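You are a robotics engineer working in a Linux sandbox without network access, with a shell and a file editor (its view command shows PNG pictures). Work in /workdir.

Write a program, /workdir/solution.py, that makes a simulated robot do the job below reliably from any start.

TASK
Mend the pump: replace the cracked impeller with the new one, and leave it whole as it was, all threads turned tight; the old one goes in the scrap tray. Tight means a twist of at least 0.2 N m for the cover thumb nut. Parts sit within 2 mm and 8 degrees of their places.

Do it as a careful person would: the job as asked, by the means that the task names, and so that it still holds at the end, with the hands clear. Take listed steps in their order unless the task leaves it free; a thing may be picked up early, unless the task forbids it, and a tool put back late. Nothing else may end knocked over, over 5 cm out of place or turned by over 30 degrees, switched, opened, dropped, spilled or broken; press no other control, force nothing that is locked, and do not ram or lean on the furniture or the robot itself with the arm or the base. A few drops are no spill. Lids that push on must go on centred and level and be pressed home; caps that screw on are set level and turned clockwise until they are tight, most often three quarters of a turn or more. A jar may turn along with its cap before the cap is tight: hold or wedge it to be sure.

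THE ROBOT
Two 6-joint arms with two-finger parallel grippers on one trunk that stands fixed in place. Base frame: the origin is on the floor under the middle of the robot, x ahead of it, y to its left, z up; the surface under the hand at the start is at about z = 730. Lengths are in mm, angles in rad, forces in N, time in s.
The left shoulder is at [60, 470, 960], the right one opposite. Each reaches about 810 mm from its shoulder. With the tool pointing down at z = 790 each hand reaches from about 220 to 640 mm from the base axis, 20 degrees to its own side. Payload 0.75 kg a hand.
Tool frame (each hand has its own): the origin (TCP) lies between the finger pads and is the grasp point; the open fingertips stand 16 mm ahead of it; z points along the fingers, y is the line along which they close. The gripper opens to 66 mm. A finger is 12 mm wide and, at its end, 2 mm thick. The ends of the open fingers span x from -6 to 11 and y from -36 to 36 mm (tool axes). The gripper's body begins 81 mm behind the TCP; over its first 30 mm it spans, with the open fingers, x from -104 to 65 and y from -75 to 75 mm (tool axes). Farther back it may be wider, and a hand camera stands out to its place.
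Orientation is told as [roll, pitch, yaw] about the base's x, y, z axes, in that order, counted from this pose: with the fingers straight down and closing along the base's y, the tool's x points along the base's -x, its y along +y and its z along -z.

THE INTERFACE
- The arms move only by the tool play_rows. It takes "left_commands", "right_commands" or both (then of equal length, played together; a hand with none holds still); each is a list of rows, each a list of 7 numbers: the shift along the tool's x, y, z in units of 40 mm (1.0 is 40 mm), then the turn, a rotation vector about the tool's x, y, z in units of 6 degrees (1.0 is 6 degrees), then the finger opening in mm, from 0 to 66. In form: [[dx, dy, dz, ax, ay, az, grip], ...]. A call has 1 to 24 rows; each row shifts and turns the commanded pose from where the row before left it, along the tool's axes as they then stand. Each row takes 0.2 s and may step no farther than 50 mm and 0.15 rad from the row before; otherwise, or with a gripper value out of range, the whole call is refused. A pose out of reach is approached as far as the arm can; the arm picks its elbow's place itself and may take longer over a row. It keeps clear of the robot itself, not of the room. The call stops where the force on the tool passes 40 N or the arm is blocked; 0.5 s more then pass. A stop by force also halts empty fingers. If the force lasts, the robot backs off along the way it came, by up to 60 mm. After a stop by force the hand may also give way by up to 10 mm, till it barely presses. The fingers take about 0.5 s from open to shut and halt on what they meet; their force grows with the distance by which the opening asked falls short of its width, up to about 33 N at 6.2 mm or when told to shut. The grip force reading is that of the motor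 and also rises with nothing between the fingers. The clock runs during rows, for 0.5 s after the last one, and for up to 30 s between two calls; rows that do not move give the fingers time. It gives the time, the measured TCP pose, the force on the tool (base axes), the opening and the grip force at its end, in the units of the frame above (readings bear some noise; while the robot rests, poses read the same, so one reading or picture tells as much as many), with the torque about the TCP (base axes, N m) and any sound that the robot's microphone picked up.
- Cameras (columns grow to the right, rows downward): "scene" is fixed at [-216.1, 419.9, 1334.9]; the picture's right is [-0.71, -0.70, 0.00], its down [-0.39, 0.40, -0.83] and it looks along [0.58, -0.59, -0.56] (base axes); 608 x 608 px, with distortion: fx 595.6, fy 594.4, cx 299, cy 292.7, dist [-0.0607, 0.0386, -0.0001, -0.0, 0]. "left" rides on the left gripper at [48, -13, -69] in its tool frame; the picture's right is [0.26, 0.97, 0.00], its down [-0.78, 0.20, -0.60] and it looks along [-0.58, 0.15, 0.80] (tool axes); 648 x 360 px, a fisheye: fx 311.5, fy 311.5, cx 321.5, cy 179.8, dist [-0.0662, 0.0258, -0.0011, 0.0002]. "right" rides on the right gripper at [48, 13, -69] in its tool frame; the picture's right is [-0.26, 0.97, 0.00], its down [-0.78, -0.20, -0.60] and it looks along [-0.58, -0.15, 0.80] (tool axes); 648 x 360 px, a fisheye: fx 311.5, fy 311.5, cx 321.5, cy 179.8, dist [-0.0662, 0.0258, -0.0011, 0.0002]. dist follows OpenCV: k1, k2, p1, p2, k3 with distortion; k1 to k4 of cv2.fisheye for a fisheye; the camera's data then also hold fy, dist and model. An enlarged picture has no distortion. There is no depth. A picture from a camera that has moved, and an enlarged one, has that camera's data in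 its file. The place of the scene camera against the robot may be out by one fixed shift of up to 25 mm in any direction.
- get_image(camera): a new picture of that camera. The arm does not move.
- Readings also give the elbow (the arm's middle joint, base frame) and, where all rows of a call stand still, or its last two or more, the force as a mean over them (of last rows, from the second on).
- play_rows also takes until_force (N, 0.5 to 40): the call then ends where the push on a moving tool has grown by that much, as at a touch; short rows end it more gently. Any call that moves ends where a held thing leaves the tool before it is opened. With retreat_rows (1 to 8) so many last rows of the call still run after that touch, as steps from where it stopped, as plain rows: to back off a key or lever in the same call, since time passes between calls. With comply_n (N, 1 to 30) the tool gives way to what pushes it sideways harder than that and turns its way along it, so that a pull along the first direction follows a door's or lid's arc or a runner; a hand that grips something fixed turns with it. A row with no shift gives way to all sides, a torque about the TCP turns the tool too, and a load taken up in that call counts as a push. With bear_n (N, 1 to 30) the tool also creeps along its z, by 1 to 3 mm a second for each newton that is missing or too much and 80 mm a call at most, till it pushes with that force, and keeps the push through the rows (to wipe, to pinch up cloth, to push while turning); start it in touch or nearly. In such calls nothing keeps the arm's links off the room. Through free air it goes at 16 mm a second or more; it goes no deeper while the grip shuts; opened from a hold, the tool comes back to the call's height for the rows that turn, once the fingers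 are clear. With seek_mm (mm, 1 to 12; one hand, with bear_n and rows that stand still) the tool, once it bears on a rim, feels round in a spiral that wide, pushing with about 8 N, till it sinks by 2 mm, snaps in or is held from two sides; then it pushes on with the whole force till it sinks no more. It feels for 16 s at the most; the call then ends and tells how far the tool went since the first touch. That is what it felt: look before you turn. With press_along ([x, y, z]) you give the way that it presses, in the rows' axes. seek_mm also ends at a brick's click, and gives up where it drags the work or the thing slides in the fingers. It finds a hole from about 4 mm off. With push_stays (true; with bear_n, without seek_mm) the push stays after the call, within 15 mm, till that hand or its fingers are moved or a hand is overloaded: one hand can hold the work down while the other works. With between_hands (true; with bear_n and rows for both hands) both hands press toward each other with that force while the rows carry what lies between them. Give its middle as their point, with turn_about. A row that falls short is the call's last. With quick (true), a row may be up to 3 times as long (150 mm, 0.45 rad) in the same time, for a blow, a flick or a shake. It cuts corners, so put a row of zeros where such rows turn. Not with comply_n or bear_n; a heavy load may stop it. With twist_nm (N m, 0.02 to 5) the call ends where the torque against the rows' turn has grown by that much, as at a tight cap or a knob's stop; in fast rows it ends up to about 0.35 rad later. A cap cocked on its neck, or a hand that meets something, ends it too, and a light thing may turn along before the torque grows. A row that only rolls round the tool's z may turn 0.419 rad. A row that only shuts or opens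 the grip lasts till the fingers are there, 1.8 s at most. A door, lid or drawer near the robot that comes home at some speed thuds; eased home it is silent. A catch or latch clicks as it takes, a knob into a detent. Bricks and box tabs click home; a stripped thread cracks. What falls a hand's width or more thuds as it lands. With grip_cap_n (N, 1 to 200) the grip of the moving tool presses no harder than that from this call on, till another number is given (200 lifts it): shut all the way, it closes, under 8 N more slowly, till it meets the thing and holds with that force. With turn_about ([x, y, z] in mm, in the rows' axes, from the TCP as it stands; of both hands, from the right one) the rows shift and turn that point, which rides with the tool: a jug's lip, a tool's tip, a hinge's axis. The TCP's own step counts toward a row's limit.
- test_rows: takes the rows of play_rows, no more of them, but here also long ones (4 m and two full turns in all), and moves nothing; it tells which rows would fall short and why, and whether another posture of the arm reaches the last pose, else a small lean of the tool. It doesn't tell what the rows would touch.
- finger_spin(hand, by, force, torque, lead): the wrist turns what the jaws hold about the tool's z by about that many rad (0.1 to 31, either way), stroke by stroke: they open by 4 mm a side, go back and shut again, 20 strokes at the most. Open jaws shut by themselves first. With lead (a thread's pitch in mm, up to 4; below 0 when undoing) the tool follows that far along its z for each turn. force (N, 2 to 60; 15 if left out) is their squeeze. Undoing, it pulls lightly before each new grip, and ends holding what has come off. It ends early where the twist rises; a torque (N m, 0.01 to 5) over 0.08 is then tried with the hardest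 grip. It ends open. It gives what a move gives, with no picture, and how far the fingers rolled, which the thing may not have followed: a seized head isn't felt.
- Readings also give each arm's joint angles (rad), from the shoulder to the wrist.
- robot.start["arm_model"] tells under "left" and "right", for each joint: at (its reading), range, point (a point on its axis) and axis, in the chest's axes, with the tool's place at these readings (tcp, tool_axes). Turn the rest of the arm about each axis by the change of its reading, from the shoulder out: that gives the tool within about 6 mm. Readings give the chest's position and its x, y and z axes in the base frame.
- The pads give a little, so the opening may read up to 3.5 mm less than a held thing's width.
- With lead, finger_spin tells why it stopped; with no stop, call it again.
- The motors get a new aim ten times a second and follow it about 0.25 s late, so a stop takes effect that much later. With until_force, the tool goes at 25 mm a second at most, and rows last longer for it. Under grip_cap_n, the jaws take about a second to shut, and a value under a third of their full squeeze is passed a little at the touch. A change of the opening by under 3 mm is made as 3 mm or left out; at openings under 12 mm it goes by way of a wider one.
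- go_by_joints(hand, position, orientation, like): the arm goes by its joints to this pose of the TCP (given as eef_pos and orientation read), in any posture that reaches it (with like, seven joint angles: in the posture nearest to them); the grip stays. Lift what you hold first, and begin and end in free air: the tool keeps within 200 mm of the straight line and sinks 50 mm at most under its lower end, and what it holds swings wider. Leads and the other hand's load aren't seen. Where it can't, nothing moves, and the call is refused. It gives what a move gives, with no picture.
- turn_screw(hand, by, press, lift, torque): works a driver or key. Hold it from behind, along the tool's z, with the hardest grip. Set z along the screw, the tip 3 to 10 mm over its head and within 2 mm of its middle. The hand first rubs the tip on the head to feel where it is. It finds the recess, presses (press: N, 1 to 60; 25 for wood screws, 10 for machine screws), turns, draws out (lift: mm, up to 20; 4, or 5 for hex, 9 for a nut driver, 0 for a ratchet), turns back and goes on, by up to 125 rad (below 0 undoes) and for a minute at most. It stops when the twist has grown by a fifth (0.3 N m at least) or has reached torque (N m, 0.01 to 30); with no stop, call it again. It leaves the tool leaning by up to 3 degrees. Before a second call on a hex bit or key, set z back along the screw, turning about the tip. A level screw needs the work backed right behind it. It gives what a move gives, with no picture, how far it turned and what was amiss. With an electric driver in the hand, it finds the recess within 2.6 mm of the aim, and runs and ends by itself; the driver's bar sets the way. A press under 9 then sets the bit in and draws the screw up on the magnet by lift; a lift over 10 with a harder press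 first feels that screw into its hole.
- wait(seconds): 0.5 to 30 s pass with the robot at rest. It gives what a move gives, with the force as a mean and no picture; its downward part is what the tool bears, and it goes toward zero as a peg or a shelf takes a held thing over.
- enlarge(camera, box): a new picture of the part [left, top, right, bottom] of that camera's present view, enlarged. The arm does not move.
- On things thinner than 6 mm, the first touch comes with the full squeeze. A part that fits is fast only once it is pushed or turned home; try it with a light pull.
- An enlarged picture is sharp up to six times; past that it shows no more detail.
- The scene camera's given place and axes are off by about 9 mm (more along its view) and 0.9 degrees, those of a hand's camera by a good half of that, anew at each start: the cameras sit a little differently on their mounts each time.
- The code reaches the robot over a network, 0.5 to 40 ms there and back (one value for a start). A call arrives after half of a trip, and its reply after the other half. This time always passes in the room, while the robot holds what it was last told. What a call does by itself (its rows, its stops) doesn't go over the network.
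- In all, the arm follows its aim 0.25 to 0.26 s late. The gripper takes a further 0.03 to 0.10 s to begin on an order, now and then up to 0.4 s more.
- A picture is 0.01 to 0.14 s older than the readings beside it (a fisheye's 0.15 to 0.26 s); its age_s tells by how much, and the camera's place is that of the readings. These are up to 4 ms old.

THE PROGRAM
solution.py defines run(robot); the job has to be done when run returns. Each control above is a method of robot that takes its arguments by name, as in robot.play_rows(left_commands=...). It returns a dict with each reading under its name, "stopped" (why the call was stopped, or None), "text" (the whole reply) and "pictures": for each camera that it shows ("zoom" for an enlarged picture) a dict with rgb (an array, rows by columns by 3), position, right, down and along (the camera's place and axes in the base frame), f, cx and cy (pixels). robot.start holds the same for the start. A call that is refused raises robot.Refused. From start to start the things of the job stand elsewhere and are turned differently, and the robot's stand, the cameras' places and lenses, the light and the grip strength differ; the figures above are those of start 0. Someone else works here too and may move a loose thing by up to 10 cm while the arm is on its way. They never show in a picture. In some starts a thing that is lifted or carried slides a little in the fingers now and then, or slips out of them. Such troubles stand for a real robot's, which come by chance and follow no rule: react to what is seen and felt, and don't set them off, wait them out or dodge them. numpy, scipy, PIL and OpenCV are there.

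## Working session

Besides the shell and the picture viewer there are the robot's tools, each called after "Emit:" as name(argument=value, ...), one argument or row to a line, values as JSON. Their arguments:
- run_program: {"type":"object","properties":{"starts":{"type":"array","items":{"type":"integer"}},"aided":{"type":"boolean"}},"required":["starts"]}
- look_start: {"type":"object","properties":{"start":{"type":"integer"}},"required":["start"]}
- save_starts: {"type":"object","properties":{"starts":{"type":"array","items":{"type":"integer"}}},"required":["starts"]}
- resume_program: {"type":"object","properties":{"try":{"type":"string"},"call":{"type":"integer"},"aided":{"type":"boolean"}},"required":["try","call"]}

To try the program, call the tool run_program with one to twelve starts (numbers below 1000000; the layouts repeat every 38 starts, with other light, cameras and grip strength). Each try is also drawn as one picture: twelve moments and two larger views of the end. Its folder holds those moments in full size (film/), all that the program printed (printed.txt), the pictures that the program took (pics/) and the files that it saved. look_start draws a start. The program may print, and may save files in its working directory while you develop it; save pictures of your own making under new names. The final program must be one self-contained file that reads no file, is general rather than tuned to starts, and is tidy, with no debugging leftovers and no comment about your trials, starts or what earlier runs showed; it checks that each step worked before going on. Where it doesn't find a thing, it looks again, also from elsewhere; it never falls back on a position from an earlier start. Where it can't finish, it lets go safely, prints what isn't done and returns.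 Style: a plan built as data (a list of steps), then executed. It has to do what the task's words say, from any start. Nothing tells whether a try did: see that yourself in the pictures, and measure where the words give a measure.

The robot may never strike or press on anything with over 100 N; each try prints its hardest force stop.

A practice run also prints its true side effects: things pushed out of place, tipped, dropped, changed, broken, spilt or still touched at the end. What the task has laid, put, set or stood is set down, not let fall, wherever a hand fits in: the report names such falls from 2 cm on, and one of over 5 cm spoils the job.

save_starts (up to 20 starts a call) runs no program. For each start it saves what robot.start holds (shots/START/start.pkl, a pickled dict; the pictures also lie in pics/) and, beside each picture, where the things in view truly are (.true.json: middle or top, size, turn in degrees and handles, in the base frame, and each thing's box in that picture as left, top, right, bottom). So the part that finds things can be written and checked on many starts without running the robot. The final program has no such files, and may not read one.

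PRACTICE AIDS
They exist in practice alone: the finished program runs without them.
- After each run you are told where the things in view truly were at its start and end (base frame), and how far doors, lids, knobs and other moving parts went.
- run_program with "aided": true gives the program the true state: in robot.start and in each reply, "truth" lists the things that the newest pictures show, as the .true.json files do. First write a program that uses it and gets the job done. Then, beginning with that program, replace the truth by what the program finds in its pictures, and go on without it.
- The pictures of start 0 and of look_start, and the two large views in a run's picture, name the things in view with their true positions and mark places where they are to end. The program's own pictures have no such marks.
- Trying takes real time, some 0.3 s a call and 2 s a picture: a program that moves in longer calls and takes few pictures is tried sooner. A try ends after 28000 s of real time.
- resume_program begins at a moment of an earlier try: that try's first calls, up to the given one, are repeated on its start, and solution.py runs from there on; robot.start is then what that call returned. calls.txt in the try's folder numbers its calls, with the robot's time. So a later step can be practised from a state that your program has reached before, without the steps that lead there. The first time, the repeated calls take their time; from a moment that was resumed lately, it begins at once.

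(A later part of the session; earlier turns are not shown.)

```bash
cd /workdir && cat src/f_scene.py
```

```text
# ---------------------------------------------------------------- what is where

TRAVEL_Z = 846.0
PLATFORM = upright((-320, 0, BENCH)), [(500, 900, 1, 105)]
WORK_AREA = np.array([400.0, 20.0, BENCH])


class Scene:
    """The things of the job, where they are thought to be, and the ways of finding that out."""

    def __init__(self, robot):
        self.robot = robot
        self.arms = [Arm(robot, "left"), Arm(robot, "right")]
        self.pump, self.cover, self.tray = pump_body(), pump_cover(), scrap_tray()
        self.old, self.new = impeller("cracked impeller", DARK, 200), impeller("new impeller", BLUE, 4)
        self.nuts = [thumb_nut("left thumb nut", 1), thumb_nut("right thumb nut", -1)]
        self.things = [self.pump, self.cover, self.tray, self.old, self.new, *self.nuts]
        for thing in self.things:
            thing.pose = upright(WORK_AREA)
        for part in [self.old, self.cover, *self.nuts]:
            part.seated, part.pose = True, self.seat_of(part)

    def seat_of(self, part, yaw=0.0):
        return self.pump.pose @ upright(part.seat.place, yaw)

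    def holder(self, thing):
        return next((arm for arm in self.arms if arm.held is thing), None)

    def members(self, thing):
        """A thing and the parts that sit in it."""
        return [thing] + [part for part in self.things if part.seated and thing is self.pump]

    def solids(self, thing):
        solids = list(thing.solids)
        for part in self.members(thing)[1:]:
            if not (self.cover.seated and part in (self.old, self.new)):
                solids += placed(part.solids, inv(thing.pose) @ part.pose)
        return solids

    def put_at(self, thing, pose):
        change = pose @ inv(thing.pose)
        for member in self.members(thing):
            member.pose, member.lost = change @ member.pose, False

    def backdrop(self, arm, thing):
        """What else the arm's camera has before it."""
        rest = [other for other in self.things if not (other.lost or other in self.members(thing) or self.holder(other))]
        load = [arm.load()] if arm.held not in (None, thing) else []
        return [arm.fingers(), *load, *[(other.solids, inv(arm.camera) @ other.pose) for other in rest]]

    # ---- moving about

    def aloft(self, arm, tool):
        """The pose, raised till the hand and its load pass over everything."""
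        points = hand_points(arm.grip)
        if arm.held:
            points = np.vstack([points, carry(arm.hold, arm.held.points)])
        return arm.eased(raised(tool, max(TRAVEL_Z - carry(tool, points)[:, 2].min(), 0)))

    def rise(self, arm):
        goal = self.aloft(arm, arm.pose)
        if goal[2, 3] > arm.pose[2, 3] + 3:
            arm.step(goal, stride=20)

    def rest(self, arm):
        goal = pointing_down((280, np.sign(arm.shoulder[1]) * 380, 1050), 0)
        if np.linalg.norm(goal[:3, 3] - arm.pose[:3, 3]) > 60:
            self.rise(arm)
            arm.step(goal)

    def travel(self, arm, goal):
        """Go over everything to a pose, with the other arm out of the way."""
        self.rest(self.arms[arm is self.arms[0]])
        if np.linalg.norm(arm.miss(goal, (0, 0, 0)) * (1, 1, 0, 60, 60, 60)) > 10:
            self.rise(arm)
            above = self.aloft(arm, goal)
            if above[2, 3] > goal[2, 3] + 3:
                arm.step(above)
        arm.step(goal, stride=20 if goal[2, 3] < arm.pose[2, 3] - 3 and arm.pose[2, 3] < 920 else 40)

    def view(self, arm, point, height, swing=0.0):
        """Bring the camera so high over a point, looking at it past the open fingers or beside the load."""
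        yaw = arm.azimuth(point) + swing
        if arm.held:
            tools = [pointing_down(point, yaw) @ frame((0.3 * height - 48, side * 0.55 * height, 69 - height))
                     for side in (-1, 1)]
        else:
            arm.grip, tools = 66.0, [pointing_down(point, yaw) @ frame((0.3 * height - 48, 0, 69 - height))]
        self.travel(arm, self.aloft(arm, min(tools, key=arm.stretch)))

    # ---- seeing

    def look(self, arm):
        """Take a picture; check by it how the load is held and, if the pump shows, where the arm is."""
        picture = arm.look()
        if arm.held:
            self.check_hold(arm, picture)
        if not self.pump.lost:
            fit = arm.sight(picture, self.solids(self.pump), self.pump.pose, self.backdrop(arm, self.pump))
            picture.has_pump = fit.sure
            report(self, arm, picture, fit, 'pump', picture.has_pump)  #D
            if picture.has_pump:
                arm.learn(fit)
        return picture

    def check_hold(self, arm, picture):
        """Find how the held thing sits between the fingers; it may have slid and tipped."""
        thing = arm.held
        if arm.empty:
            raise Trouble(f"the {thing} has slipped out of the fingers")
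        (solids, guess), about = arm.load(), inv(arm.hold) @ frame(thing.pad)
        others = self.backdrop(arm, thing)
        fit = Fit(picture, solids, guess, spread((2, 0.4, 2), (1, 3, 3)), others, about, (12, 8, 5, 3, 2))
        if fit.support < 0.72:
            starts = [slid(picture, solids, guess @ about @ nudge([0, 0, z, 0, tilt, 0]) @ inv(about), others, 10)
                      for z in (-8, -4, 0, 4, 8, 12) for tilt in (-0.3, -0.1, 0.1, 0.3)]
            for _, start in sorted(starts, key=lambda start: start[0])[-4:]:
                other = Fit(picture, solids, guess, spread((4, 0.6, 8), (4, 12, 8)), others, about, start=start)
                if other.support > fit.support + 0.06:
                    fit = other
        picture.has_load = fit.good
        report_hold(self, arm, picture, fit)  #D
        if fit.good:
            arm.hold = arm.mount @ fit.pose

    def spot(self, arm, picture, thing, middle, half):
        """Look for a thing anywhere on the bench round a middle."""
        solids, others, fits = self.solids(thing), self.backdrop(arm, thing), []
        for place in likely_places(picture, arm.camera, thing.marks, np.r_[middle[:2], BENCH], half):
            poses = [upright(place, yaw_of(thing.pose) + wrap(yaw, thing.period or 1))
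                     for yaw in np.arange(0, thing.period + 0.01, 0.26)]
            starts = [slid(picture, solids, inv(arm.camera) @ pose, others, 12) for pose in poses]
            best = np.argmax([score for score, _ in starts])
            fit = arm.sight(picture, solids, poses[best], others, spread((15, 15, 0.3), (0.2, 0.2, 15)), starts[best][1])
            report(self, arm, picture, fit, f'spot {thing} {place[:2].round()}', fit.sure)  #D
            if fit.sure and not self.taken(thing, arm.camera @ fit.pose):
                fits.append(fit)
        if fits:
            self.put_at(thing, arm.learn(max(fits, key=lambda fit: fit.support ** 2 * fit.seen)))
        return bool(fits)

    def taken(self, thing, pose):
        """Whether a thing in this pose would stand in another's place."""
        others = [other for other in self.things
                  if not (other.lost or other.seated or other is thing or self.tray in (other, thing) or self.holder(other))]
        return any(gap(pose[None, :3, 3], other.pose, other.bulk) < 3 for other in others)

    def resight(self, arm, thing):
        """Take a new look at a thing that is expected under the hand."""
        picture = self.look(arm)
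        if thing.seated:
            if not picture.has_pump:
                self.calibrate(arm)
                raise Trouble("the pump didn't show as expected")
            return
        play = spread((3, 3, 0.3), (0.2, 0.2, 5 if thing.period else 0.1))
        fit = arm.sight(picture, thing.solids, thing.pose, self.backdrop(arm, thing), play)
        report(self, arm, picture, fit, f'resight {thing}', fit.sure)  #D
        if fit.sure:
            self.put_at(thing, arm.learn(fit))
        elif not self.spot(arm, picture, thing, thing.pose[:3, 3], (150, 150)):
            thing.lost = True
            raise Trouble(f"the {thing} is not where it was")

    def has_left(self, arm, picture, thing):
        """Whether what little shows of a thing says that it isn't in its place any more."""
        fit = arm.sight(picture, thing.solids, thing.pose, self.backdrop(arm, thing), spread((2, 2, 0.3), (0.2, 0.2, 2)))
        report(self, arm, picture, fit, f'still {thing}', fit.support > 0.45)  #D
        return fit.seen > 20 and fit.support < 0.45

    def nearest(self, point, free=False):
        busy = [arm for arm in self.arms if arm.held and not free]
        return min(busy or self.arms, key=lambda arm: np.linalg.norm(point - arm.shoulder))

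    def search(self, thing):
        """Look for a thing where it was last, round about that, and then over the whole bench."""
        last = np.r_[thing.pose[:2, 3], BENCH]
        views = [(last, 250, swing) for swing in (0, 1.4, -1.4)] if np.any(last != WORK_AREA) else []
        wide = [WORK_AREA + (x, y, 0) for x in (-110, 70) for y in (140, -140)]
        wide.sort(key=lambda point: np.linalg.norm(point - last))
        views += [(point, height, swing) for height, swing in ((350, 0.5), (240, -1.2)) for point in wide]
        for point, height, swing in views:
            arm = self.nearest(point)
            self.view(arm, point, height, swing * np.sign(arm.shoulder[1]))
            picture = self.look(arm)
            if self.spot(arm, picture, thing, WORK_AREA, (250, 400)):
                return
        raise Trouble(f"the {thing} can't be found")

    def calibrate(self, arm):
        """Learn an arm's errors from views of the pump."""
        sightings = 0
        for height, swing in ((170, 0.0), (140, 1.0), (150, -1.0), (220, 0.5)):
            self.view(arm, carry(self.pump.pose, UP * FLANGE_Z), height, swing * np.sign(arm.shoulder[1]))
            picture = self.look(arm)
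            self.glance(arm, picture)
            sightings += picture.has_pump
            if sightings == 2:
                return
        raise Trouble("the pump can't be made out")

    def glance(self, arm, picture):
        """Note whatever is still to be found in a picture."""
        for thing in (self.pump, self.new, self.tray):
            if thing.lost:
                self.spot(arm, picture, thing, WORK_AREA, (250, 400))

    def survey(self):
        for arm in self.arms:
            picture = Picture(self.robot.start["pictures"][arm.name])
            if not arm.find_mount(picture):
                self.rest(arm)
                picture = arm.look()
                if not arm.find_mount(picture):
                    raise Trouble(f"the {arm.name} camera can't make out its fingers")
            if self.pump.lost:
                self.spot(arm, picture, self.pump, WORK_AREA, (250, 400))
        if self.pump.lost:
            self.search(self.pump)
        arm = self.nearest(self.pump.pose[:3, 3])
        self.view(arm, carry(self.pump.pose, UP * FLANGE_Z), 190)
        self.pump.lost = True
        if not self.spot(arm, arm.look(), self.pump, self.pump.pose[:3, 3], (100, 100)):
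            raise Trouble("the pump can't be made out")
        yaw = wrap(yaw_of(self.pump.pose), np.pi)
        self.put_at(self.pump, upright((*self.pump.pose[:2, 3], BENCH), yaw if abs(yaw) > 0.2 else 0.0))
        for arm in sorted(self.arms, key=lambda other: other is not arm):
            self.calibrate(arm)
        for thing in (self.new, self.tray):
            if thing.lost:
                self.search(thing)
```

```bash
cd /workdir && cat src/g_job.py src/h_plan.py
```

```text
# ---------------------------------------------------------------- the work

LEANS = (0.0, 0.12, 0.24, 0.36)
YAWS = np.radians(np.arange(0, 360, 15))
FREE_BENCH = (-160, -280), (100, 220)   # corners of the room round the pump, in its frame
SPARE_OPENING = 16.0
LONGEST_SLIDE = 15.0        # of a thing that is still in the fingers
GRASP_WITHIN = spread((0.8, 0.8, 1.2), 1)
SEAT_WITHIN = spread((0.45, 0.45, 1.5), (0.7, 0.7, 0.5))
THREAD = 6 * 2 * np.pi      # the turn from tight to free; a turn is 1 mm
SNUG, TIGHT = 0.22, 0.32    # N m at the wrist


class Job(Scene):
    """Choosing how to handle the things, and handling them."""

    # ---- choosing

    def strain(self, arm, tools, thing):
        """How awkward it is to handle a thing in each of these tool poses; infinite where it can't be done."""
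        high = tools.copy()
        high[:, 2, 3] = np.maximum(tools[:, 2, 3], TRAVEL_Z + thing.waist + 11)
        stretch, roll = np.maximum(arm.stretch(tools), arm.stretch(high)), np.abs(arm.roll(tools))
        cost = (np.maximum(stretch - 545, 0) / 15) ** 2 + 0.2 * roll ** 2 + 84 * (1 + tools[:, 2, 2])
        able = (stretch < FULL_STRETCH - 2) & (roll < FULL_ROLL + 0.01)
        cost[~able] = np.inf
        low = able & (tools[:, 2, 3] < BENCH + FLANGE_Z)
        if low.any():
            hands = hand_points(thing.width + SPARE_OPENING) @ tools[low, :3, :3].mT + tools[low, None, :3, 3]
            room = self.room(hands, thing)
            cost[low] += np.where(room < 3, np.inf, np.maximum(25 - room, 0) ** 2 / 40)
        return cost

    def room(self, points, thing):
        """How far each set of points is from everything but the thing."""
        bodies = [(other.pose, other.bulk) for other in self.things
                  if not (other is thing or other.seated or other.lost or self.holder(other))]
        return np.min([gap(points, pose, bulk) for pose, bulk in [PLATFORM, *bodies]], 0)

    def choose(self, thing, targets=None, costs=0.0, ways=None):
        """The best arm, hold and target for a thing, or None. ways: the arms and leans allowed."""
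        holder, best = self.holder(thing), (np.inf, None)
        grasps = [(0.0, holder, holder.hold)] if holder else []
        for arm, lean in [] if holder else ways or [(arm, lean) for arm in self.arms for lean in LEANS]:
            holds = [thing.hold(yaw, lean) for yaw in YAWS]
            strains = self.strain(arm, thing.pose @ np.linalg.inv(holds), thing)
            grasps += [(cost, arm, hold) for cost, hold in zip(strains, holds)]
        for cost, arm, hold in sorted(grasps, key=lambda grasp: grasp[0]):
            if cost + np.min(costs) >= best[0]:
                break
            totals = [cost] if targets is None else cost + costs + self.strain(arm, targets @ inv(hold), thing)
            if min(totals) < best[0]:
                best = min(totals), (arm, hold, None if targets is None else targets[np.argmin(totals)])
        say('choose', thing, best[0], best[1] and (best[1][0].name, targets is not None and best[1][2][:3, 3]))  #D
        return best[1]

    def bare_places(self, thing, shared):
        """Poses on the free bench near the pump, with their costs. shared: both hands are to reach them."""
        places = [(x, y, 0) for x in range(-140, 90, 15) for y in range(-240, 220, 15)]
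        poses = np.array([upright(place, yaw) for place in places for yaw in YAWS[::2]])
        points = thing.points @ poses[:, :3, :3].mT + poses[:, None, :3, 3]
        inside = np.all((points[..., :2] > FREE_BENCH[0]) & (points[..., :2] < FREE_BENCH[1]), (1, 2))
        room = self.room(carry(self.pump.pose, points), thing)
        costs = np.maximum(30 - room, 0) ** 2 / 60 + np.linalg.norm(poses[:, :3, 3], axis=1) / 80
        poses = self.pump.pose @ poses
        for arm in self.arms if shared else ():
            costs += (np.maximum(np.linalg.norm(poses[:, :2, 3] - arm.shoulder[:2], axis=1) - 540, 0) / 10) ** 2
        return poses[inside & (room > 10)], costs[inside & (room > 10)]

    def turning(self, nut):
        """The arm that turns a nut, its lean, and half a stroke: leaning, it reaches farther but turns less."""
        centre = carry(self.seat_of(nut), UP * nut.waist)
        for lean, half in ((0.0, FULL_ROLL), (0.3, 0.95)):
            arm = self.nearest(centre, free=True)
            if arm.stretch(raised(self.nut_grasp(arm, nut, lean, half), 30)) < FULL_STRETCH:
                return arm, lean, half
        raise Trouble(f"the {nut} is out of reach")

    def nut_grasp(self, arm, nut, lean, roll):
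        """The tool's pose on a nut that is on its stud: the higher the nut, the deeper it lies in the fingers."""
        seat = self.seat_of(nut)[:3, 3]
        place = (seat + nut.pose[:3, 3]) / 2 + UP
        return frame(place) @ inv(nut.hold(arm.azimuth(seat) + roll, lean))

    # ---- taking and putting

    def approach(self, arm, thing, hold):
        """Bring the open fingers round a thing, looking on the way."""
        for height in (60, 22):
            expected = thing.pose
            arm.grip = thing.width + SPARE_OPENING
            self.travel(arm, arm.eased(raised(thing.pose @ inv(hold), height)))
            self.resight(arm, thing)
            if np.linalg.norm(six_of(inv(expected) @ thing.pose) / spread(15, 20)) > 1:
                raise Moved
        arm.step(thing.pose @ inv(hold), stride=8)
        arm.settle(thing.pose @ inv(hold), GRASP_WITHIN)

    def grip(self, arm, thing):
        arm.squeeze(0, grip_cap_n=thing.grip_force)
        if thing.grip_force < 10:
            arm.note(self.robot.wait(seconds=1.5))
        say('grip', thing, brief(arm))  #D
        if not (-9 if thing.soft else -4) < arm.opening - thing.width < 2.5:
            raise Trouble(f"the fingers didn't close on the {thing}")

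    def take(self, arm, thing):
        """Lift a gripped thing clear, and see how it is held."""
        hold = inv(arm.pose) @ thing.pose
        arm.held, arm.hold = thing, frame((0, -carry(hold, UP * thing.waist)[1], 0)) @ hold
        clear, thing.seated = thing.seat.entry + 8 if thing.seated else 12, False
        arm.step(raised(arm.pose, clear), stride=4, free=False)
        self.rise(arm)
        self.look(arm)

    def pick(self, thing, targets=None, costs=0.0, ways=None):
        """Get a thing into a hand that can bring it to one of the targets; tell the arm and that target."""
        for _ in range(8):
            if thing.lost:
                self.search(thing)
            choice = self.choose(thing, targets, costs, ways)
            if choice is None:
                return None
            arm, hold, target = choice
            if arm.held:
                return arm, target
            try:
                self.approach(arm, thing, hold)
            except Moved:
                continue
            self.grip(arm, thing)
            self.take(arm, thing)
        raise Trouble(f"the {thing} can't be picked up")

    def fetch(self, thing, targets=None, costs=0.0, ways=None):
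        """As pick, but if need be the thing is first set down where either hand can take it anew."""
        choice = self.pick(thing, targets, costs, ways)
        if choice is None:
            self.lay_aside(thing, shared=True)
            choice = self.pick(thing, targets, costs, ways)
        if choice is None:
            raise Trouble(f"no hand can bring the {thing} there")
        return choice

    def release(self, arm):
        """Open the fingers and draw them up."""
        thing = arm.held
        thing.pose = arm.pose @ arm.hold
        arm.held = None
        arm.squeeze(thing.width + SPARE_OPENING, grip_cap_n=200)
        arm.step(arm.eased(raised(arm.pose, 35)), stride=10)

    def set_down(self, arm, target, into=None):
        """Lower the held thing till it stands, let go and see that it stands there."""
        thing = arm.held
        self.travel(arm, raised(target, 25) @ inv(arm.hold))
        picture = self.look(arm)
        if into and self.has_left(arm, picture, into):
            raise Moved
        arm.step(raised(target, 5) @ inv(arm.hold), stride=8)
        arm.step(raised(target, -3) @ inv(arm.hold), stride=3, free=False)
        say('down', thing, self.height_over(arm, target), brief(arm))  #D
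        if self.height_over(arm, target) > LONGEST_SLIDE:
            raise Trouble(f"something is in the way of the {thing}")
        self.release(arm)
        thing.pose = upright((*thing.pose[:2, 3], target[2, 3]), yaw_of(thing.pose))
        self.resight(arm, thing)

    def lay_aside(self, thing, shared=False):
        choice = self.pick(thing, *self.bare_places(thing, shared))
        if choice is None:
            raise Trouble(f"there is no way to lay the {thing} aside")
        self.set_down(*choice)

    def scrap(self, thing):
        """Set a thing down in the tray."""
        tray = self.tray
        for _ in range(5):
            if tray.lost:
                self.search(tray)
            if not (thing.lost or self.holder(thing)) and gap(thing.pose[None, :3, 3], tray.pose, tray.bulk) < -5:
                return
            places = np.array([upright((0, 0, 4), yaw) for yaw in YAWS])
            arm, _ = self.fetch(thing, tray.pose @ places)
            self.view(arm, tray.pose[:3, 3], 220)
            self.resight(arm, tray)
            with suppress(Moved):
                self.set_down(*self.fetch(thing, tray.pose @ places), into=tray)
        raise Trouble(f"the {thing} isn't in the tray")

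    # ---- fitting

    def height_over(self, arm, target):
        return (arm.pose @ arm.hold)[2, 3] - target[2, 3]

    def enter(self, arm, target):
        """Line the held part up just over its guide and sink it; tell whether the guide has taken it."""
        entry = arm.held.seat.entry
        arm.step(raised(target, entry + 5) @ inv(arm.hold), stride=5)
        arm.settle(raised(target, entry) @ inv(arm.hold), SEAT_WITHIN, arm.hold[:3, 3], short=4)
        for depth in (4.5, 6.5):
            arm.sink(self.height_over(arm, target) - entry + depth)
            say('  sink', six_of(inv(target) @ arm.pose @ arm.hold) / spread(1, 1), truth_of(arm.held), brief(arm))  #D
            if self.height_over(arm, target) < entry - 2:
                return True
        return False

    def lower(self, arm, target):
        """Feel down the guide in short steps; tell whether the held part gets to the end of it."""
        stalls, rest = 0, arm.held.seat.rest
        while stalls < 2 and self.height_over(arm, target) > rest + 0.5:
            before = self.height_over(arm, target)
            arm.step(raised(target, max(before - 6, rest - 3) - 2 * stalls) @ inv(arm.hold), stride=3, free=False)
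            stalls = stalls + 1 if before - self.height_over(arm, target) < 1.5 else 0
            say('  lower', six_of(inv(target) @ arm.pose @ arm.hold) / spread(1, 1), truth_of(arm.held), brief(arm))  #D
        return self.height_over(arm, target) < rest + 2.5

    def insert(self, arm, target):
        """Bring the held part onto its guide and down it, trying a little to each side if it catches."""
        part = arm.held
        seat = part.seat
        if part is self.cover:
            above = raised(target, seat.entry + 20) @ inv(arm.hold)
            self.travel(arm, arm.eased(min((above @ frame((0, y, 0)) for y in (-60, 60)), key=arm.stretch)))
            self.look(arm)
        self.travel(arm, raised(target, seat.entry + 14) @ inv(arm.hold))
        for x, y in ((0, 0), (0, 0), (0, 0), (1, 0), (-1, 0), (0, 1), (0, -1), (1, 1), (-1, -1), (1, -1), (-1, 1)):
            self.look(arm)
            aim = frame((x, y, 0)) @ target
            if self.enter(arm, aim) and self.lower(arm, aim):
                return
            arm.step(raised(arm.pose, seat.entry + 12 - self.height_over(arm, target)), stride=4, free=False)
        raise Trouble(f"the {part} doesn't go on")

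    def fit(self, part):
        """Put a part on its shaft or studs."""
        targets = np.array([self.seat_of(part, yaw) for yaw in np.arange(0, 6.28, part.seat.period)])
        arm, target = self.fetch(part, targets)
        self.insert(arm, target)
        self.release(arm)
        part.seated, part.pose, part.undone = True, raised(target, part.seat.rest), part.seat.rest * 2 * np.pi
        self.check_seated(arm, part)

    def check_seated(self, arm, part):
        """See how far a part stands above the place where it is thought to be."""
        picture = self.look(arm)
        fit = arm.sight(picture, part.solids, part.pose, self.backdrop(arm, part), spread((1, 1, 2), (1, 1, 3)))
        error = six_of(inv(part.pose) @ arm.camera @ fit.pose)
        report(self, arm, picture, fit, f'seated {part} {error / spread(1, 1)}', fit.good)  #D
        return error[2] if fit.good else 0.0

    # ---- the nuts

    def wind(self, nut, undone):
        """Note how far a nut is turned back from tight."""
        nut.undone, nut.pose = undone, raised(self.seat_of(nut), np.clip(undone, 0, THREAD) / (2 * np.pi))

    def regrip(self, arm, nut, lean, start, roll):
        """Let go of a nut, turn the hand back from one roll to another and grip again."""
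        arm.squeeze(nut.width + 10)
        arm.swing(nut.pose[:3, 3], start - roll)
        arm.settle(self.nut_grasp(arm, nut, lean, start), spread((1.3, 1.3, 1.7), 1.5))
        self.grip(arm, nut)

    def reach_nut(self, arm, nut, lean, roll):
        self.approach(arm, nut, inv(self.nut_grasp(arm, nut, lean, roll)) @ nut.pose)
        self.grip(arm, nut)

    def comes_off(self, arm, nut):
        """Pull lightly at a nut, and tell whether it follows."""
        gripped = arm.pose
        for _ in range(2):
            arm.step(raised(arm.pose, 13), stride=3, free=False)
            rise = arm.pose[2, 3] - gripped[2, 3]
            say('pull', rise, truth_of(nut), brief(arm))  #D
            if rise > 5.5:
                nut.pose = raised(nut.pose, rise)
                return True
        arm.step(gripped, stride=3, free=False)
        return False

    def unscrew(self, nut):
        """Turn a nut back till a light pull lifts it off."""
        if not nut.seated:
            return
        arm, lean, half = self.turning(nut)
        self.reach_nut(arm, nut, lean, -half)
        for _ in range(int(THREAD / half)):
            arm.swing(nut.pose[:3, 3], 2 * half)
            if arm.twist > -SNUG:
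                self.wind(nut, nut.undone + 2 * half)
            say('stroke', nut.undone / 6.283, arm.twist, truth_of(nut), brief(arm))  #D
            if nut.undone > THREAD + 2.5 and self.comes_off(arm, nut):
                return self.take(arm, nut)
            self.regrip(arm, nut, lean, -half, half)
        raise Trouble(f"the {nut} doesn't come off")

    @staticmethod
    def feels_tight(twists):
        """Whether the twists of the last pulls show a tight nut; the fingers slip on its knurl soon after."""
        snug = np.array(twists) > SNUG
        return (snug[-4:].sum() >= 2 and max(twists[-4:-1]) > TIGHT) or snug[-12:].sum() >= 7

    def screw_on(self, nut):
        """Turn a nut down, the last of the way in short pulls, till it feels tight and is seen to be down."""
        arm, lean, half = self.turning(nut)
        self.reach_nut(arm, nut, lean, half)
        roll, twists = half, [0.0]
        while not self.feels_tight(twists) and nut.undone > -np.pi:
            if roll < 0.15 - half:
                self.regrip(arm, nut, lean, half, roll)
                roll = half
            angle = min(roll + half, max(nut.undone - 3.5, 0.15 if twists[-1] > SNUG else 0.35))
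            arm.swing(nut.pose[:3, 3], -angle)
            roll -= angle
            twists.append(arm.twist)
            self.wind(nut, nut.undone - angle)
            say('screw', nut.undone / 6.283, arm.twist, truth_of(nut), brief(arm))  #D
        arm.squeeze(nut.width + SPARE_OPENING)
        arm.step(arm.eased(raised(arm.pose, 35)), stride=10)
        self.wind(nut, 0.0)
        height = self.check_seated(arm, nut)
        if height > 0.9 or not self.feels_tight(twists):
            self.wind(nut, height * 2 * np.pi)
            raise Trouble(f"the {nut} isn't tight yet")

    # ---- ending

    def clear_hands(self):
        for arm in self.arms:
            self.rest(arm)

    def recover(self):
        """After a trouble: see what is still held, let go of the rest, and lift the hands."""
        for arm in self.arms:
            arm.note(self.robot.wait(seconds=1.5))
            if arm.held and arm.empty:
                arm.held.lost, arm.held.pose, arm.held = True, arm.pose @ arm.hold, None
            if not arm.held and arm.grip < 10:
                arm.squeeze(arm.opening + 12, grip_cap_n=200)
            self.rise(arm)
# ---------------------------------------------------------------- the plan

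TRIES = 7


def make_plan(job):
    """The steps: what each is to bring about, the method that does it, and its arguments."""
    plan = [("find the pump, the new impeller and the scrap tray", job.survey)]
    for nut in job.nuts:
        plan += [(f"unscrew the {nut}", job.unscrew, nut), (f"lay the {nut} aside", job.lay_aside, nut)]
    plan += [("lay the cover aside", job.lay_aside, job.cover),
             ("put the cracked impeller in the scrap tray", job.scrap, job.old),
             ("fit the new impeller", job.fit, job.new),
             ("fit the cover", job.fit, job.cover)]
    for nut in job.nuts:
        plan += [(f"set the {nut} on its stud", job.fit, nut), (f"screw the {nut} tight", job.screw_on, nut)]
    return plan + [("move the hands clear", job.clear_hands)]


def attempt(job, aim, method, *arguments):
    """Do a step, again and again if it meets trouble; tell whether it was done."""
    for count in range(TRIES):
        try:
            if count:
                job.recover()
            method(*arguments)
            return True
        except (Trouble, job.robot.Refused) as trouble:
            print(f"Trying to {aim}: {trouble}.")
            say('TROUBLE', aim, trouble)  #D
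    return False


def run(robot):
    robot = dev_robot(robot)  #D
    job = Job(robot)
    plan = make_plan(job)
    plan = dev_plan(job, plan)  #D
    while plan and attempt(job, *plan[0]):
        dev_done(job, plan)  #D
        plan.pop(0)
    if plan:
        attempt(job, "let go safely", job.recover)
        print("Not done: " + "; ".join(step[0] for step in plan) + ".")
    else:
        print("The pump is mended.")
```

```bash
cd /workdir && cp -r src src_v4 && cat build.py && cat devtools.py && python build.py final && wc -l solution.py && grep -n "say(\|report(\|#D" solution.py | head
```

```text
"""build.py final | dev [resume_folder call] [steps=N] [x=file]"""
import sys,glob,re
src='\n\n'.join(open(f).read().strip('\n')+'\n' for f in sorted(glob.glob('/workdir/src/[a-y]_*.py')))
a=sys.argv[1:]
if a[0]=='final':
    src=''.join(l for l in src.splitlines(True) if not l.rstrip().endswith('#D'))
else:
    opt=dict(x.split('=') for x in a if '=' in x); a=[x for x in a if '=' not in x]
    src+=open('/workdir/devtools.py').read()+f"\nRESUME={(a[1],int(a[2])) if len(a)>1 else None}\nSTEPS={opt.get('steps')}\n"
    if 'x' in opt: src+=open(opt['x']).read()
compile(src,'solution.py','exec'); open('/workdir/solution.py','w').write(src); print(len(src.splitlines()),'lines')
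import pickle, time, os, glob, json
np.set_printoptions(precision=2,suppress=True,linewidth=200)
_out=None; _spy=None
def say(*a):
    global _out
    if _out is None: _out=open('dev.txt','w')
    print(f'[{_spy.n} {_spy.t:.0f}s]' if _spy else '',*[round(x,2) if isinstance(x,float) else x for x in a],file=_out,flush=True)
def _raw(f):
    d=json.load(open(f[:-4]+'.json')); d['rgb']=cv2.imread(f)[...,::-1].copy(); return d
class Spy:
    def __init__(s,robot,resume=None):
        global _spy
        _spy=s; s._r=robot; s.Refused=robot.Refused; s.n=0; s.t=0; s.old=[]; s.f=open('log.pkl','wb'); s.known={}; s.truth=None
        s.start=robot.start
        if resume:
            e=pickle.load(open(f'/workdir/runs/{resume[0]}/log.pkl','rb')); s.start=dict(e['r'])
            s.start['pictures']={k:dict(v,rgb=cv2.imdecode(v['rgb'],1)) for k,v in e['pics'].items()}
        s._add('start',{},s.start)
        if resume: s.n=resume[1]
    def _add(s,name,kw,r):
        rr={k:v for k,v in r.items() if k!='pictures'}; s.t=r.get('time_s',s.t); s.truth=r.get('truth') or s.truth
        pics={k:dict(v,rgb=cv2.imencode('.png',v['rgb'])[1]) for k,v in (r.get('pictures') or {}).items()}
        pickle.dump(dict(n=s.n,name=name,kw=kw,r=rr,pics=pics,state=state_of(_job) if pics and _job else None),s.f); s.f.flush()
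    def __getattr__(s,name):
        def f(**kw):
            s.n+=1
            r=getattr(s._r,name)(**kw); s._add(name,kw,r); return r
        return f
_job=None
def state_of(job):
    return dict(arms=[{k:(v.name if k=='held' and v else v) for k,v in vars(a).items() if k not in('robot','reply')} for a in job.arms],
                things=[{k:v for k,v in vars(t).items() if k in('seated','lost','pose','undone','flipped','tries')} for t in job.things])
def load_state(job,st):
    for t,d in zip(job.things,st['things']): vars(t).update(d)
    for a,d in zip(job.arms,st['arms']):
        vars(a).update(d); a.held=next((t for t in job.things if t.name==d['held']),None)
def dev_robot(robot): return Spy(robot,RESUME)
def dev_plan(job,plan):
    global _job
    _job=job
    if RESUME:
        st=pickle.load(open(f'/workdir/runs/{RESUME[0]}/state{RESUME[1]}.pkl','rb')); load_state(job,st)
        plan=plan[len(plan)-st['left']:]
    if STEPS: 
        global _cut
        _cut=max(len(plan)-STEPS,0); plan=plan[:STEPS]
    if 'experiment' in globals(): plan=[('experiment',experiment,job)]
    return plan
_cut=0
def dev_done(job,plan):
    st=state_of(job); st['left']=len(plan)-1+_cut; pickle.dump(st,open(f'state{_spy.n}.pkl','wb')); say('DONE',plan[0][0],'cpu',time.process_time())
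_names={'left thumb nut':'cover thumb nut','right thumb nut':'cover thumb nut','cover':'pump cover'}
def truth_of(thing):
    c=[t for t in _spy.truth or [] if t['name']==_names.get(thing.name,thing.name)]
    if not c: return ''
    arm=_job.holder(thing); P=arm.pose@arm.hold if arm else thing.pose
    t=min(c,key=lambda t:np.linalg.norm(np.array(t['centre'])-P[:3,3]))
    return f"T({t['centre'][0]:.0f},{t['centre'][1]:.0f},{t['centre'][2]:.0f} y{wrap(t['yaw']+90,360):.0f} t{t['tilt']})"
def pose_text(P): return f"({P[0,3]:.1f},{P[1,3]:.1f},{P[2,3]:.1f} y{np.degrees(yaw_of(P)):.1f} t{np.degrees(tilt_of(P)):.1f})"
def report(job,arm,picture,fit,name,ok):
    cam=arm.true_pose(arm.joints,fit.lesson[0])@arm.mount; d=six_of(inv(arm.pose)@arm.true_pose(arm.joints,fit.lesson[0]))/spread(1,1)
    th=next((t for t in job.things[1:] if t.name in name),None)
    say(arm.name[0],name,'OK' if ok else 'no',f'{fit.support:.2f}/{fit.seen:.0f}','arm',d.round(1),pose_text(cam@fit.pose) if name!='pump' else '',truth_of(th) if th else '')
    _draw(picture,fit)
def report_hold(job,arm,picture,fit):
    H=arm.mount@fit.pose; w=carry(H,UP*arm.held.waist)
    say(arm.name[0],'hold',arm.held,f'{fit.support:.2f}/{fit.seen:.0f}','waist',w.round(1),'change',(turn_of(H@inv(arm.hold))*57.3).round(1),pose_text(arm.pose@H),truth_of(arm.held),'open',arm.opening)
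    _draw(picture,fit)
def _draw(p,fit):
    p.fits=getattr(p,'fits',[])+[fit]; draw(p,p.fits,'')
def draw(p,fits,name,sc=2):
    if _spy.old: return
    im=cv2.resize(np.clip(p.rgb[...,::-1]*170,0,255).astype(np.uint8),None,fx=sc,fy=sc,interpolation=cv2.INTER_CUBIC)
    for f in fits:
        if not hasattr(f,'misses'): continue
        px=p.project(carry(f.pose,f.edges.points))
        for q,m,c in zip(px,f.misses,f.clear):
            cv2.circle(im,tuple(np.round(((q+.5)*sc-.5)*16).astype(int)),16,(0,255,0) if c>.25 and abs(m)<1.2 else (255,0,255),-1,cv2.LINE_AA,4)
    cv2.putText(im,f'{_spy.n} {name}',(10,30),0,1,(0,255,255),2)
    cv2.imwrite(f'fit{_spy.n:04d}.jpg',im)
def brief(a):
    r,h=a.reply,a.name
    return f"F={r[h+'_ft_force']} M={r[h+'_moment']} open={r[h+'_opening']} ff={r[h+'_finger_force']} lag={(a.lag*1000).round()}"
1412 lines
1412 solution.py
```

```bash
cd /workdir && cat dv.py sim.py ed.py rs.sh t30.py t22.py; ls runs
```

```text
import glob,json,pickle,sys,copy,time
from mont import mont
def say(*a): pass
for f in sorted(glob.glob('src/[a-y]_*.py')): exec(compile(open(f).read(),f,'exec'))
np.set_printoptions(precision=2,suppress=True,linewidth=200)
def loadraw(f):
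    d=json.load(open(f[:-4]+'.json')); d['rgb']=cv2.imread(f)[...,::-1].copy(); return d
def loadpic(f):
    d=loadraw(f); p=Picture(d); p.raw=d['rgb']; return p
def loadlog(d):
    f=open(d+'/log.pkl','rb'); L=[]
    while True:
        try: e=pickle.load(f)
        except Exception: break
        L+= e if isinstance(e,list) else [e]
    return L
class FakeRobot:
    def __init__(s,d,L=None):
        s.start=dict((L or loadlog(d))[0]['r']); s.start['pictures']={h:loadraw(f'{d}/pics/000_{h}.png') for h in('left','right','scene')}
shifted=placed
def draw(p,fits,sc=2,box=None):
    im=cv2.resize(p.raw[...,::-1],None,fx=sc,fy=sc,interpolation=cv2.INTER_CUBIC)
    for f in fits:
        if not hasattr(f,'misses'): continue
        px=p.project(carry(f.pose,f.edges.points))
        for q,m,c in zip(px,f.misses,f.clear):
            cv2.circle(im,tuple(np.round(((q+.5)*sc-.5)*16).astype(int)),16,(0,255,0) if c>.25 and abs(m)<1.2 else (255,0,255),-1,cv2.LINE_AA,4)
    if box: im=im[box[1]*sc:box[3]*sc,box[0]*sc:box[2]*sc]
    return im
def classim(p):
    pal=np.array([[160,160,160],[0,200,255],[255,80,0],[0,0,255],[0,0,0],[0,0,0],[0,0,0],[0,0,0]],np.float32)
    return (p.colours@pal).clip(0,255).astype(np.uint8)
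def plot(series,size=(520,400),title=''):
    im=np.full((size[1],size[0],3),255,np.uint8); A=np.vstack([np.c_[x,y] for x,y in series]); lo,hi=A.min(0),A.max(0); hi=np.maximum(hi,lo+1e-9)
    f=lambda p:(int(45+(p[0]-lo[0])/(hi[0]-lo[0])*(size[0]-60)),int(size[1]-25-(p[1]-lo[1])/(hi[1]-lo[1])*(size[1]-45)))
    for k in(0,1):
        st=10**np.floor(np.log10((hi[k]-lo[k])/2)); st*=1 if (hi[k]-lo[k])/st<10 else 2
        for v in np.arange(np.ceil(lo[k]/st),hi[k]/st)*st:
            a,b=(lo.copy(),hi.copy()); a[k]=b[k]=v; cv2.line(im,f(a),f(b),(120,)*3 if abs(v)<1e-9 else (225,)*3)
            cv2.putText(im,'%g'%round(v,5),(f(a)[0]-10,size[1]-8) if k==0 else (2,f(a)[1]+4),0,.38,(0,0,0))
    C=[(255,0,0),(0,140,0),(0,0,255),(200,0,200),(0,160,200),(0,0,0),(160,160,0),(100,100,255)]
    for i,(x,y) in enumerate(series):
        for p in zip(x,y): cv2.circle(im,f(p),2,C[i%8],-1)
    cv2.putText(im,title,(50,13),0,.45,(0,0,0)); return im
def logpic(e):
    v=list(e['pics'].values())[0]; d=dict(v,rgb=cv2.imdecode(v['rgb'],1)); p=Picture(d); p.raw=d['rgb']; return p
def wire(p,polys,pose,im=None,sc=1,col=(0,255,0)):
    if im is None: im=cv2.resize(p.raw[...,::-1],None,fx=sc,fy=sc,interpolation=cv2.INTER_CUBIC)
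    for P in polys:
        px=(p.project(carry(pose,P))+.5)*sc-.5
        cv2.polylines(im,[np.round(px*16).astype(np.int32)],True,col,1,cv2.LINE_AA,4)
    return im
def ring(o,z): return np.c_[o,np.full(len(o),z)]
def fake(L):
    R=FakeRobot.__new__(FakeRobot); R.start=dict(L[0]['r']); R.start['pictures']={k:dict(v,rgb=cv2.imdecode(v['rgb'],1)) for k,v in L[0]['pics'].items()}; return R
def tpose(t): return upright(np.array(t['centre'])-[0,0,t['size'][2]/2],np.radians(t['yaw']+90))
def joblog(d):
    L=loadlog(d); job=Job(fake(L)); return {e['n']:e for e in L},job
def at(job,L,n):
    "the job's state when picture n was taken"
    e=L[n]; st=e['state']
    for t,d in zip(job.things,st['things']): vars(t).update(d)
    for a,d in zip(job.arms,st['arms']):
        vars(a).update(d); a.held=next((t for t in job.things if t.name==d['held']),None)
    return job.arms[e['kw']['camera']=='right'],logpic(e)
for _n in('report','report_hold','truth_of','brief','dev_done'): globals()[_n]=lambda *a:''
# kinematic dry run of the plan on the saved layouts
from t14 import *
LOG=[]
def say(*a):
    if a[0] in('choose','TROUBLE'): LOG.append(' '.join(f'{x:.1f}' if isinstance(x,float) else str(x) for x in a))
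import dv; dv.say=say
for n in('report','report_hold','truth_of','brief','dev_done'): setattr(dv,n,lambda *a:'')
dv.six=None
class Fake:
    Refused=KeyError
    def __init__(s,st): s.start=st; s.r={k:v for k,v in st.items() if k!='pictures'}; s.t=0; s.c={}; s.smax=0; s.gmin=(99,'')
    def wait(s,seconds): s.t+=seconds; return s.r
    def play_rows(s,left_commands=None,right_commands=None,**o):
        a=s.job.arms[left_commands is None]; rows=left_commands or right_commands; n=a.name; s.t+=.5+.2*len(rows)
        for r in rows: assert np.linalg.norm(r[:3])*40<=50 and (np.linalg.norm(r[3:6])*6<=8.59 or np.linalg.norm(r[:5])<1e-5 and abs(r[5])*6<24),r
        j=a.joints; C=s.c.get(n,a.reading)
        for r in rows: C=C@nudge(np.array(r[:6])*spread(40,6)); j=a.solve(C,j)
        s.c[n]=C; j=np.clip(a.joints,j-LAGS[1],j-LAGS[0]); P=a.forward(j)[0]; s.smax=max(s.smax,a.stretch(P)); assert abs(j[5])<3 and abs(j[3])<3,j
        s.r=dict(s.r,stopped=None,text=''); s.r[n+'_eef_pos']=P[:3,3]; s.r[n+'_orientation']=Rotation.from_matrix(P[:3,:3]@FINGERS_DOWN).as_euler('xyz'); s.r[n+'_joint angles']=np.insert(j,2,0)
        near=min([t for t in s.job.things if t.width and not(t in(s.job.old,s.job.new) and t.seated and s.job.cover.seated)],key=lambda t:np.linalg.norm(carry(t.pose,UP*t.waist)-carry(P,t.pad)))
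        s.r[n+'_finger_force']=30; t=a.held or near; s.r[n+'_opening']=max(a.grip,t.width-1); s.r[n+'_moment']=[0,0,.35 if t.undone<.4 and 'nut' in t.name and s.job.new.seated else 0]
        if P[2,3]<800:
            g=s.job.room(carry(P,hand_points(s.r[n+'_opening'])),t); s.gmin=min(s.gmin,(round(float(g),1),t.name))
        return s.r
def look(self,arm):
    arm.robot.t+=.5
    if arm.held: arm.held.pose=arm.pose@arm.hold
    p=type('P',(),dict(has_pump=True,has_load=True))(); return p
Scene.look=look; Scene.resight=lambda s,a,t:look(s,a); Job.check_seated=lambda *a:0.0; Scene.has_left=lambda *a:False
for s in map(int,sys.argv[2:]) if len(sys.argv)>2 else range(38):
    tr=truth(s); R=Fake(pickle.load(open(f'shots/{s}/start.pkl','rb'))); job=R.job=Job(R); LOG.clear(); t0=time.time()
    job.put_at(job.pump,upright((*tr['pump cover']['centre'][:2],730))); job.put_at(job.new,tpose(tr['new impeller'])); job.put_at(job.tray,tpose(tr['scrap tray']))
    plan=make_plan(job)[1:]
    for a in job.arms: job.calibrate(a)
    while plan and attempt(job,*plan[0]): LOG.append(f'DONE {plan.pop(0)[0]} {R.t:.0f}')
    print(s,job.pump.pose[:2,3],'left',len(plan),f't={R.t:.0f} smax={R.smax:.0f} gap={R.gmin} cpu={time.time()-t0:.0f}',[job.turning(n)[1] for n in job.nuts],'choices',sum(l.startswith('choose') for l in LOG),'inf',[l.split(' inf')[0][7:] for l in LOG if ' inf' in l],flush=True)
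    if sys.argv[1]=='v': print('\n'.join(LOG))
def sub(path, old, new):
    path='/workdir/src/'+path; s=open(path).read(); assert s.count(old)==1, (s.count(old),old)
    open(path,'w').write(s.replace(old,new))
def between(path, a, b, new):
    path='/workdir/src/'+path; s=open(path).read(); assert s.count(a)==1,(s.count(a),a); i=s.index(a); j=s.index(b,i) if b else len(s)
    open(path,'w').write(s[:i]+new+s[j:])
#!/bin/bash
# summary of runs
for d in "$@"; do echo "== $d, last: $(grep DONE $d/dev.txt | tail -1 | cut -c1-70)"; grep -E "TROUBLE" $d/dev.txt | cut -c1-150 | head -8; grep ' hold ' $d/dev.txt | awk '{s=$0; sub(/.*waist \[/,"",s); sub(/\].*/,"",s); split(s,a," "); if (a[3]>13.2||a[3]<7) print}' | cut -c1-170 | head -8; echo "sinks: $(grep -c '  sink' $d/dev.txt)"; grep -E "seated" $d/dev.txt | sed -E 's/ arm .*//' | cut -c1-120; done
import sys
from dv import *
run,a,b=sys.argv[1],int(sys.argv[2]),int(sys.argv[3]); P=np.array([float(x) for x in sys.argv[4:7]])
L,job=joblog('runs/'+run); ims=[]
for n in range(a,b+1):
    if n in L and L[n]['name']=='get_image':
        arm,p=at(job,L,n); q=p.project(carry(inv(arm.camera),P)); 
        if not p.shows(q): continue
        c=cv2.getRectSubPix(p.raw[...,::-1].copy(),(90,90),tuple(map(float,q))); c=cv2.resize(c,None,fx=3.3,fy=3.3,interpolation=cv2.INTER_CUBIC)
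        cv2.putText(c,f'{n} d{np.linalg.norm(arm.camera[:3,3]-P):.0f}',(4,18),0,.6,(0,255,255),2); ims.append(c)
mont(ims[:18],sys.argv[7],6)
from dv import *
import dv
ims=[]
def rh(job,arm,picture,fit):
    H=arm.mount@fit.pose; w=carry(H,UP*arm.held.waist); P=arm.pose@H
    print(arm.held,f'{fit.support:.2f}/{fit.seen:.0f}','waist',w.round(1),'change',(turn_of(H@inv(arm.hold))*57.3).round(1),P[:3,3],np.degrees([yaw_of(P),tilt_of(P)]))
    ims.append(draw(picture,[fit],3,(200,0,450,220)))
dv.report_hold=rh
cache={}
for a in sys.argv[1:]:
    run,ns=a.split(':')
    L,job=joblog('runs/'+run)
    for n in map(int,ns.split(',')):
        arm,p=at(job,L,n); arm.note(L[n-1]['r']); t=time.time(); job.check_hold(arm,p); print('   ',run,n,round(time.time()-t,2),[(t['centre'],t['yaw'],t['tilt']) for t in L[n-1]['r'].get('truth',[]) if 'centre' in t and np.linalg.norm(t['centre']-(arm.pose@arm.hold)[:3,3])<42])
mont(ims,'v/a.png',4,500)
002_start1
004_start2
005_start2
006_start2
007_start0
007_start11
007_start2
008_start13
008_start19
009_start11
009_start2
010_start2
011_start2
012_start0
013_start0
014_start0
015_start0
016_start0
017_start0
018_start0
019_start0
020_start0
021_start0
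021_start1
021_start14
021_start22
021_start23
021_start25
021_start3
021_start31
021_start34
021_start36
021_start7
021_start8
022_start0
022_start1
022_start7
023_start0
024_start0
025_start1
025_start7
025_start8
026_start17
026_start4
026_start6
026_start8
027_start50
027_start52
027_start55
027_start58
027_start63
027_start67
```

Emit:
run_program(
  starts=[5,9],
)

```text
start 5: the program ran to its end; ended at 769 s after 491 calls; force stops 0; side effects: none; picture: runs/028_start5/film.png
truly, at the start (base frame, mm): new impeller middle [411.0, -136.0, 752.0], turned -131.0 degrees; pump cover middle [450.0, -5.0, 821.0], turned -90.0 degrees; cover thumb nut middle [450.0, 49.0, 822.0], turned -90.0 degrees; cover thumb nut middle [450.0, -59.0, 822.0], turned -90.0 degrees; pump scrap top [440.0, 145.0, 734.0], turned -90.0 degrees; scrap tray middle [440.0, 145.0, 741.0], turned -90.0 degrees
truly, at the end (base frame, mm): pump cover middle [450.0, -5.0, 821.0], turned -90.0 degrees; cover thumb nut middle [450.0, 49.0, 822.0], turned 134.0 degrees; cover thumb nut middle [450.0, -59.0, 822.0], turned 74.0 degrees; cracked impeller middle [439.0, 142.0, 756.0], turned -90.0 degrees; pump scrap top [440.0, 145.0, 734.0], turned -90.0 degrees; black lead boot middle [525.0, -431.0, 754.0], turned 0.0 degrees; red lead boot middle [525.0, -493.0, 754.0], turned 0.0 degrees; red lead boot middle [525.0, -555.0, 754.0], turned 0.0 degrees; scrap tray middle [440.0, 145.0, 741.0], turned -90.0 degrees
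The pump is mended.

start 9: the program ran to its end; ended at 755 s after 488 calls; force stops 0; side effects: none; picture: runs/028_start9/film.png
truly, at the start (base frame, mm): new impeller middle [405.0, -123.0, 752.0], turned -92.0 degrees; pump cover middle [450.0, -5.0, 821.0], turned -90.0 degrees; cover thumb nut middle [450.0, 49.0, 822.0], turned -90.0 degrees; cover thumb nut middle [450.0, -59.0, 822.0], turned -90.0 degrees; pump scrap top [472.0, 140.0, 734.0], turned 12.0 degrees; black lead boot middle [525.0, -431.0, 754.0], turned 0.0 degrees; scrap tray middle [472.0, 140.0, 741.0], turned 12.0 degrees; leaflet middle [760.0, -31.0, 856.0], turned -72.0 degrees; red lead boot middle [525.0, -493.0, 754.0], turned 0.0 degrees; black coil lead middle [640.0, -431.0, 752.0]
truly, at the end (base frame, mm): pump cover middle [450.0, -4.0, 821.0], turned -90.0 degrees; cover thumb nut middle [450.0, 49.0, 822.0], turned 36.0 degrees; cover thumb nut middle [450.0, -59.0, 822.0], turned 134.0 degrees; cracked impeller middle [472.0, 137.0, 756.0], turned -79.0 degrees; pump scrap top [473.0, 139.0, 734.0], turned 12.0 degrees; black lead boot middle [525.0, -431.0, 754.0], turned 0.0 degrees; red lead boot middle [525.0, -493.0, 754.0], turned 0.0 degrees; red lead boot middle [525.0, -555.0, 754.0], turned 0.0 degrees
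The pump is mended.
```

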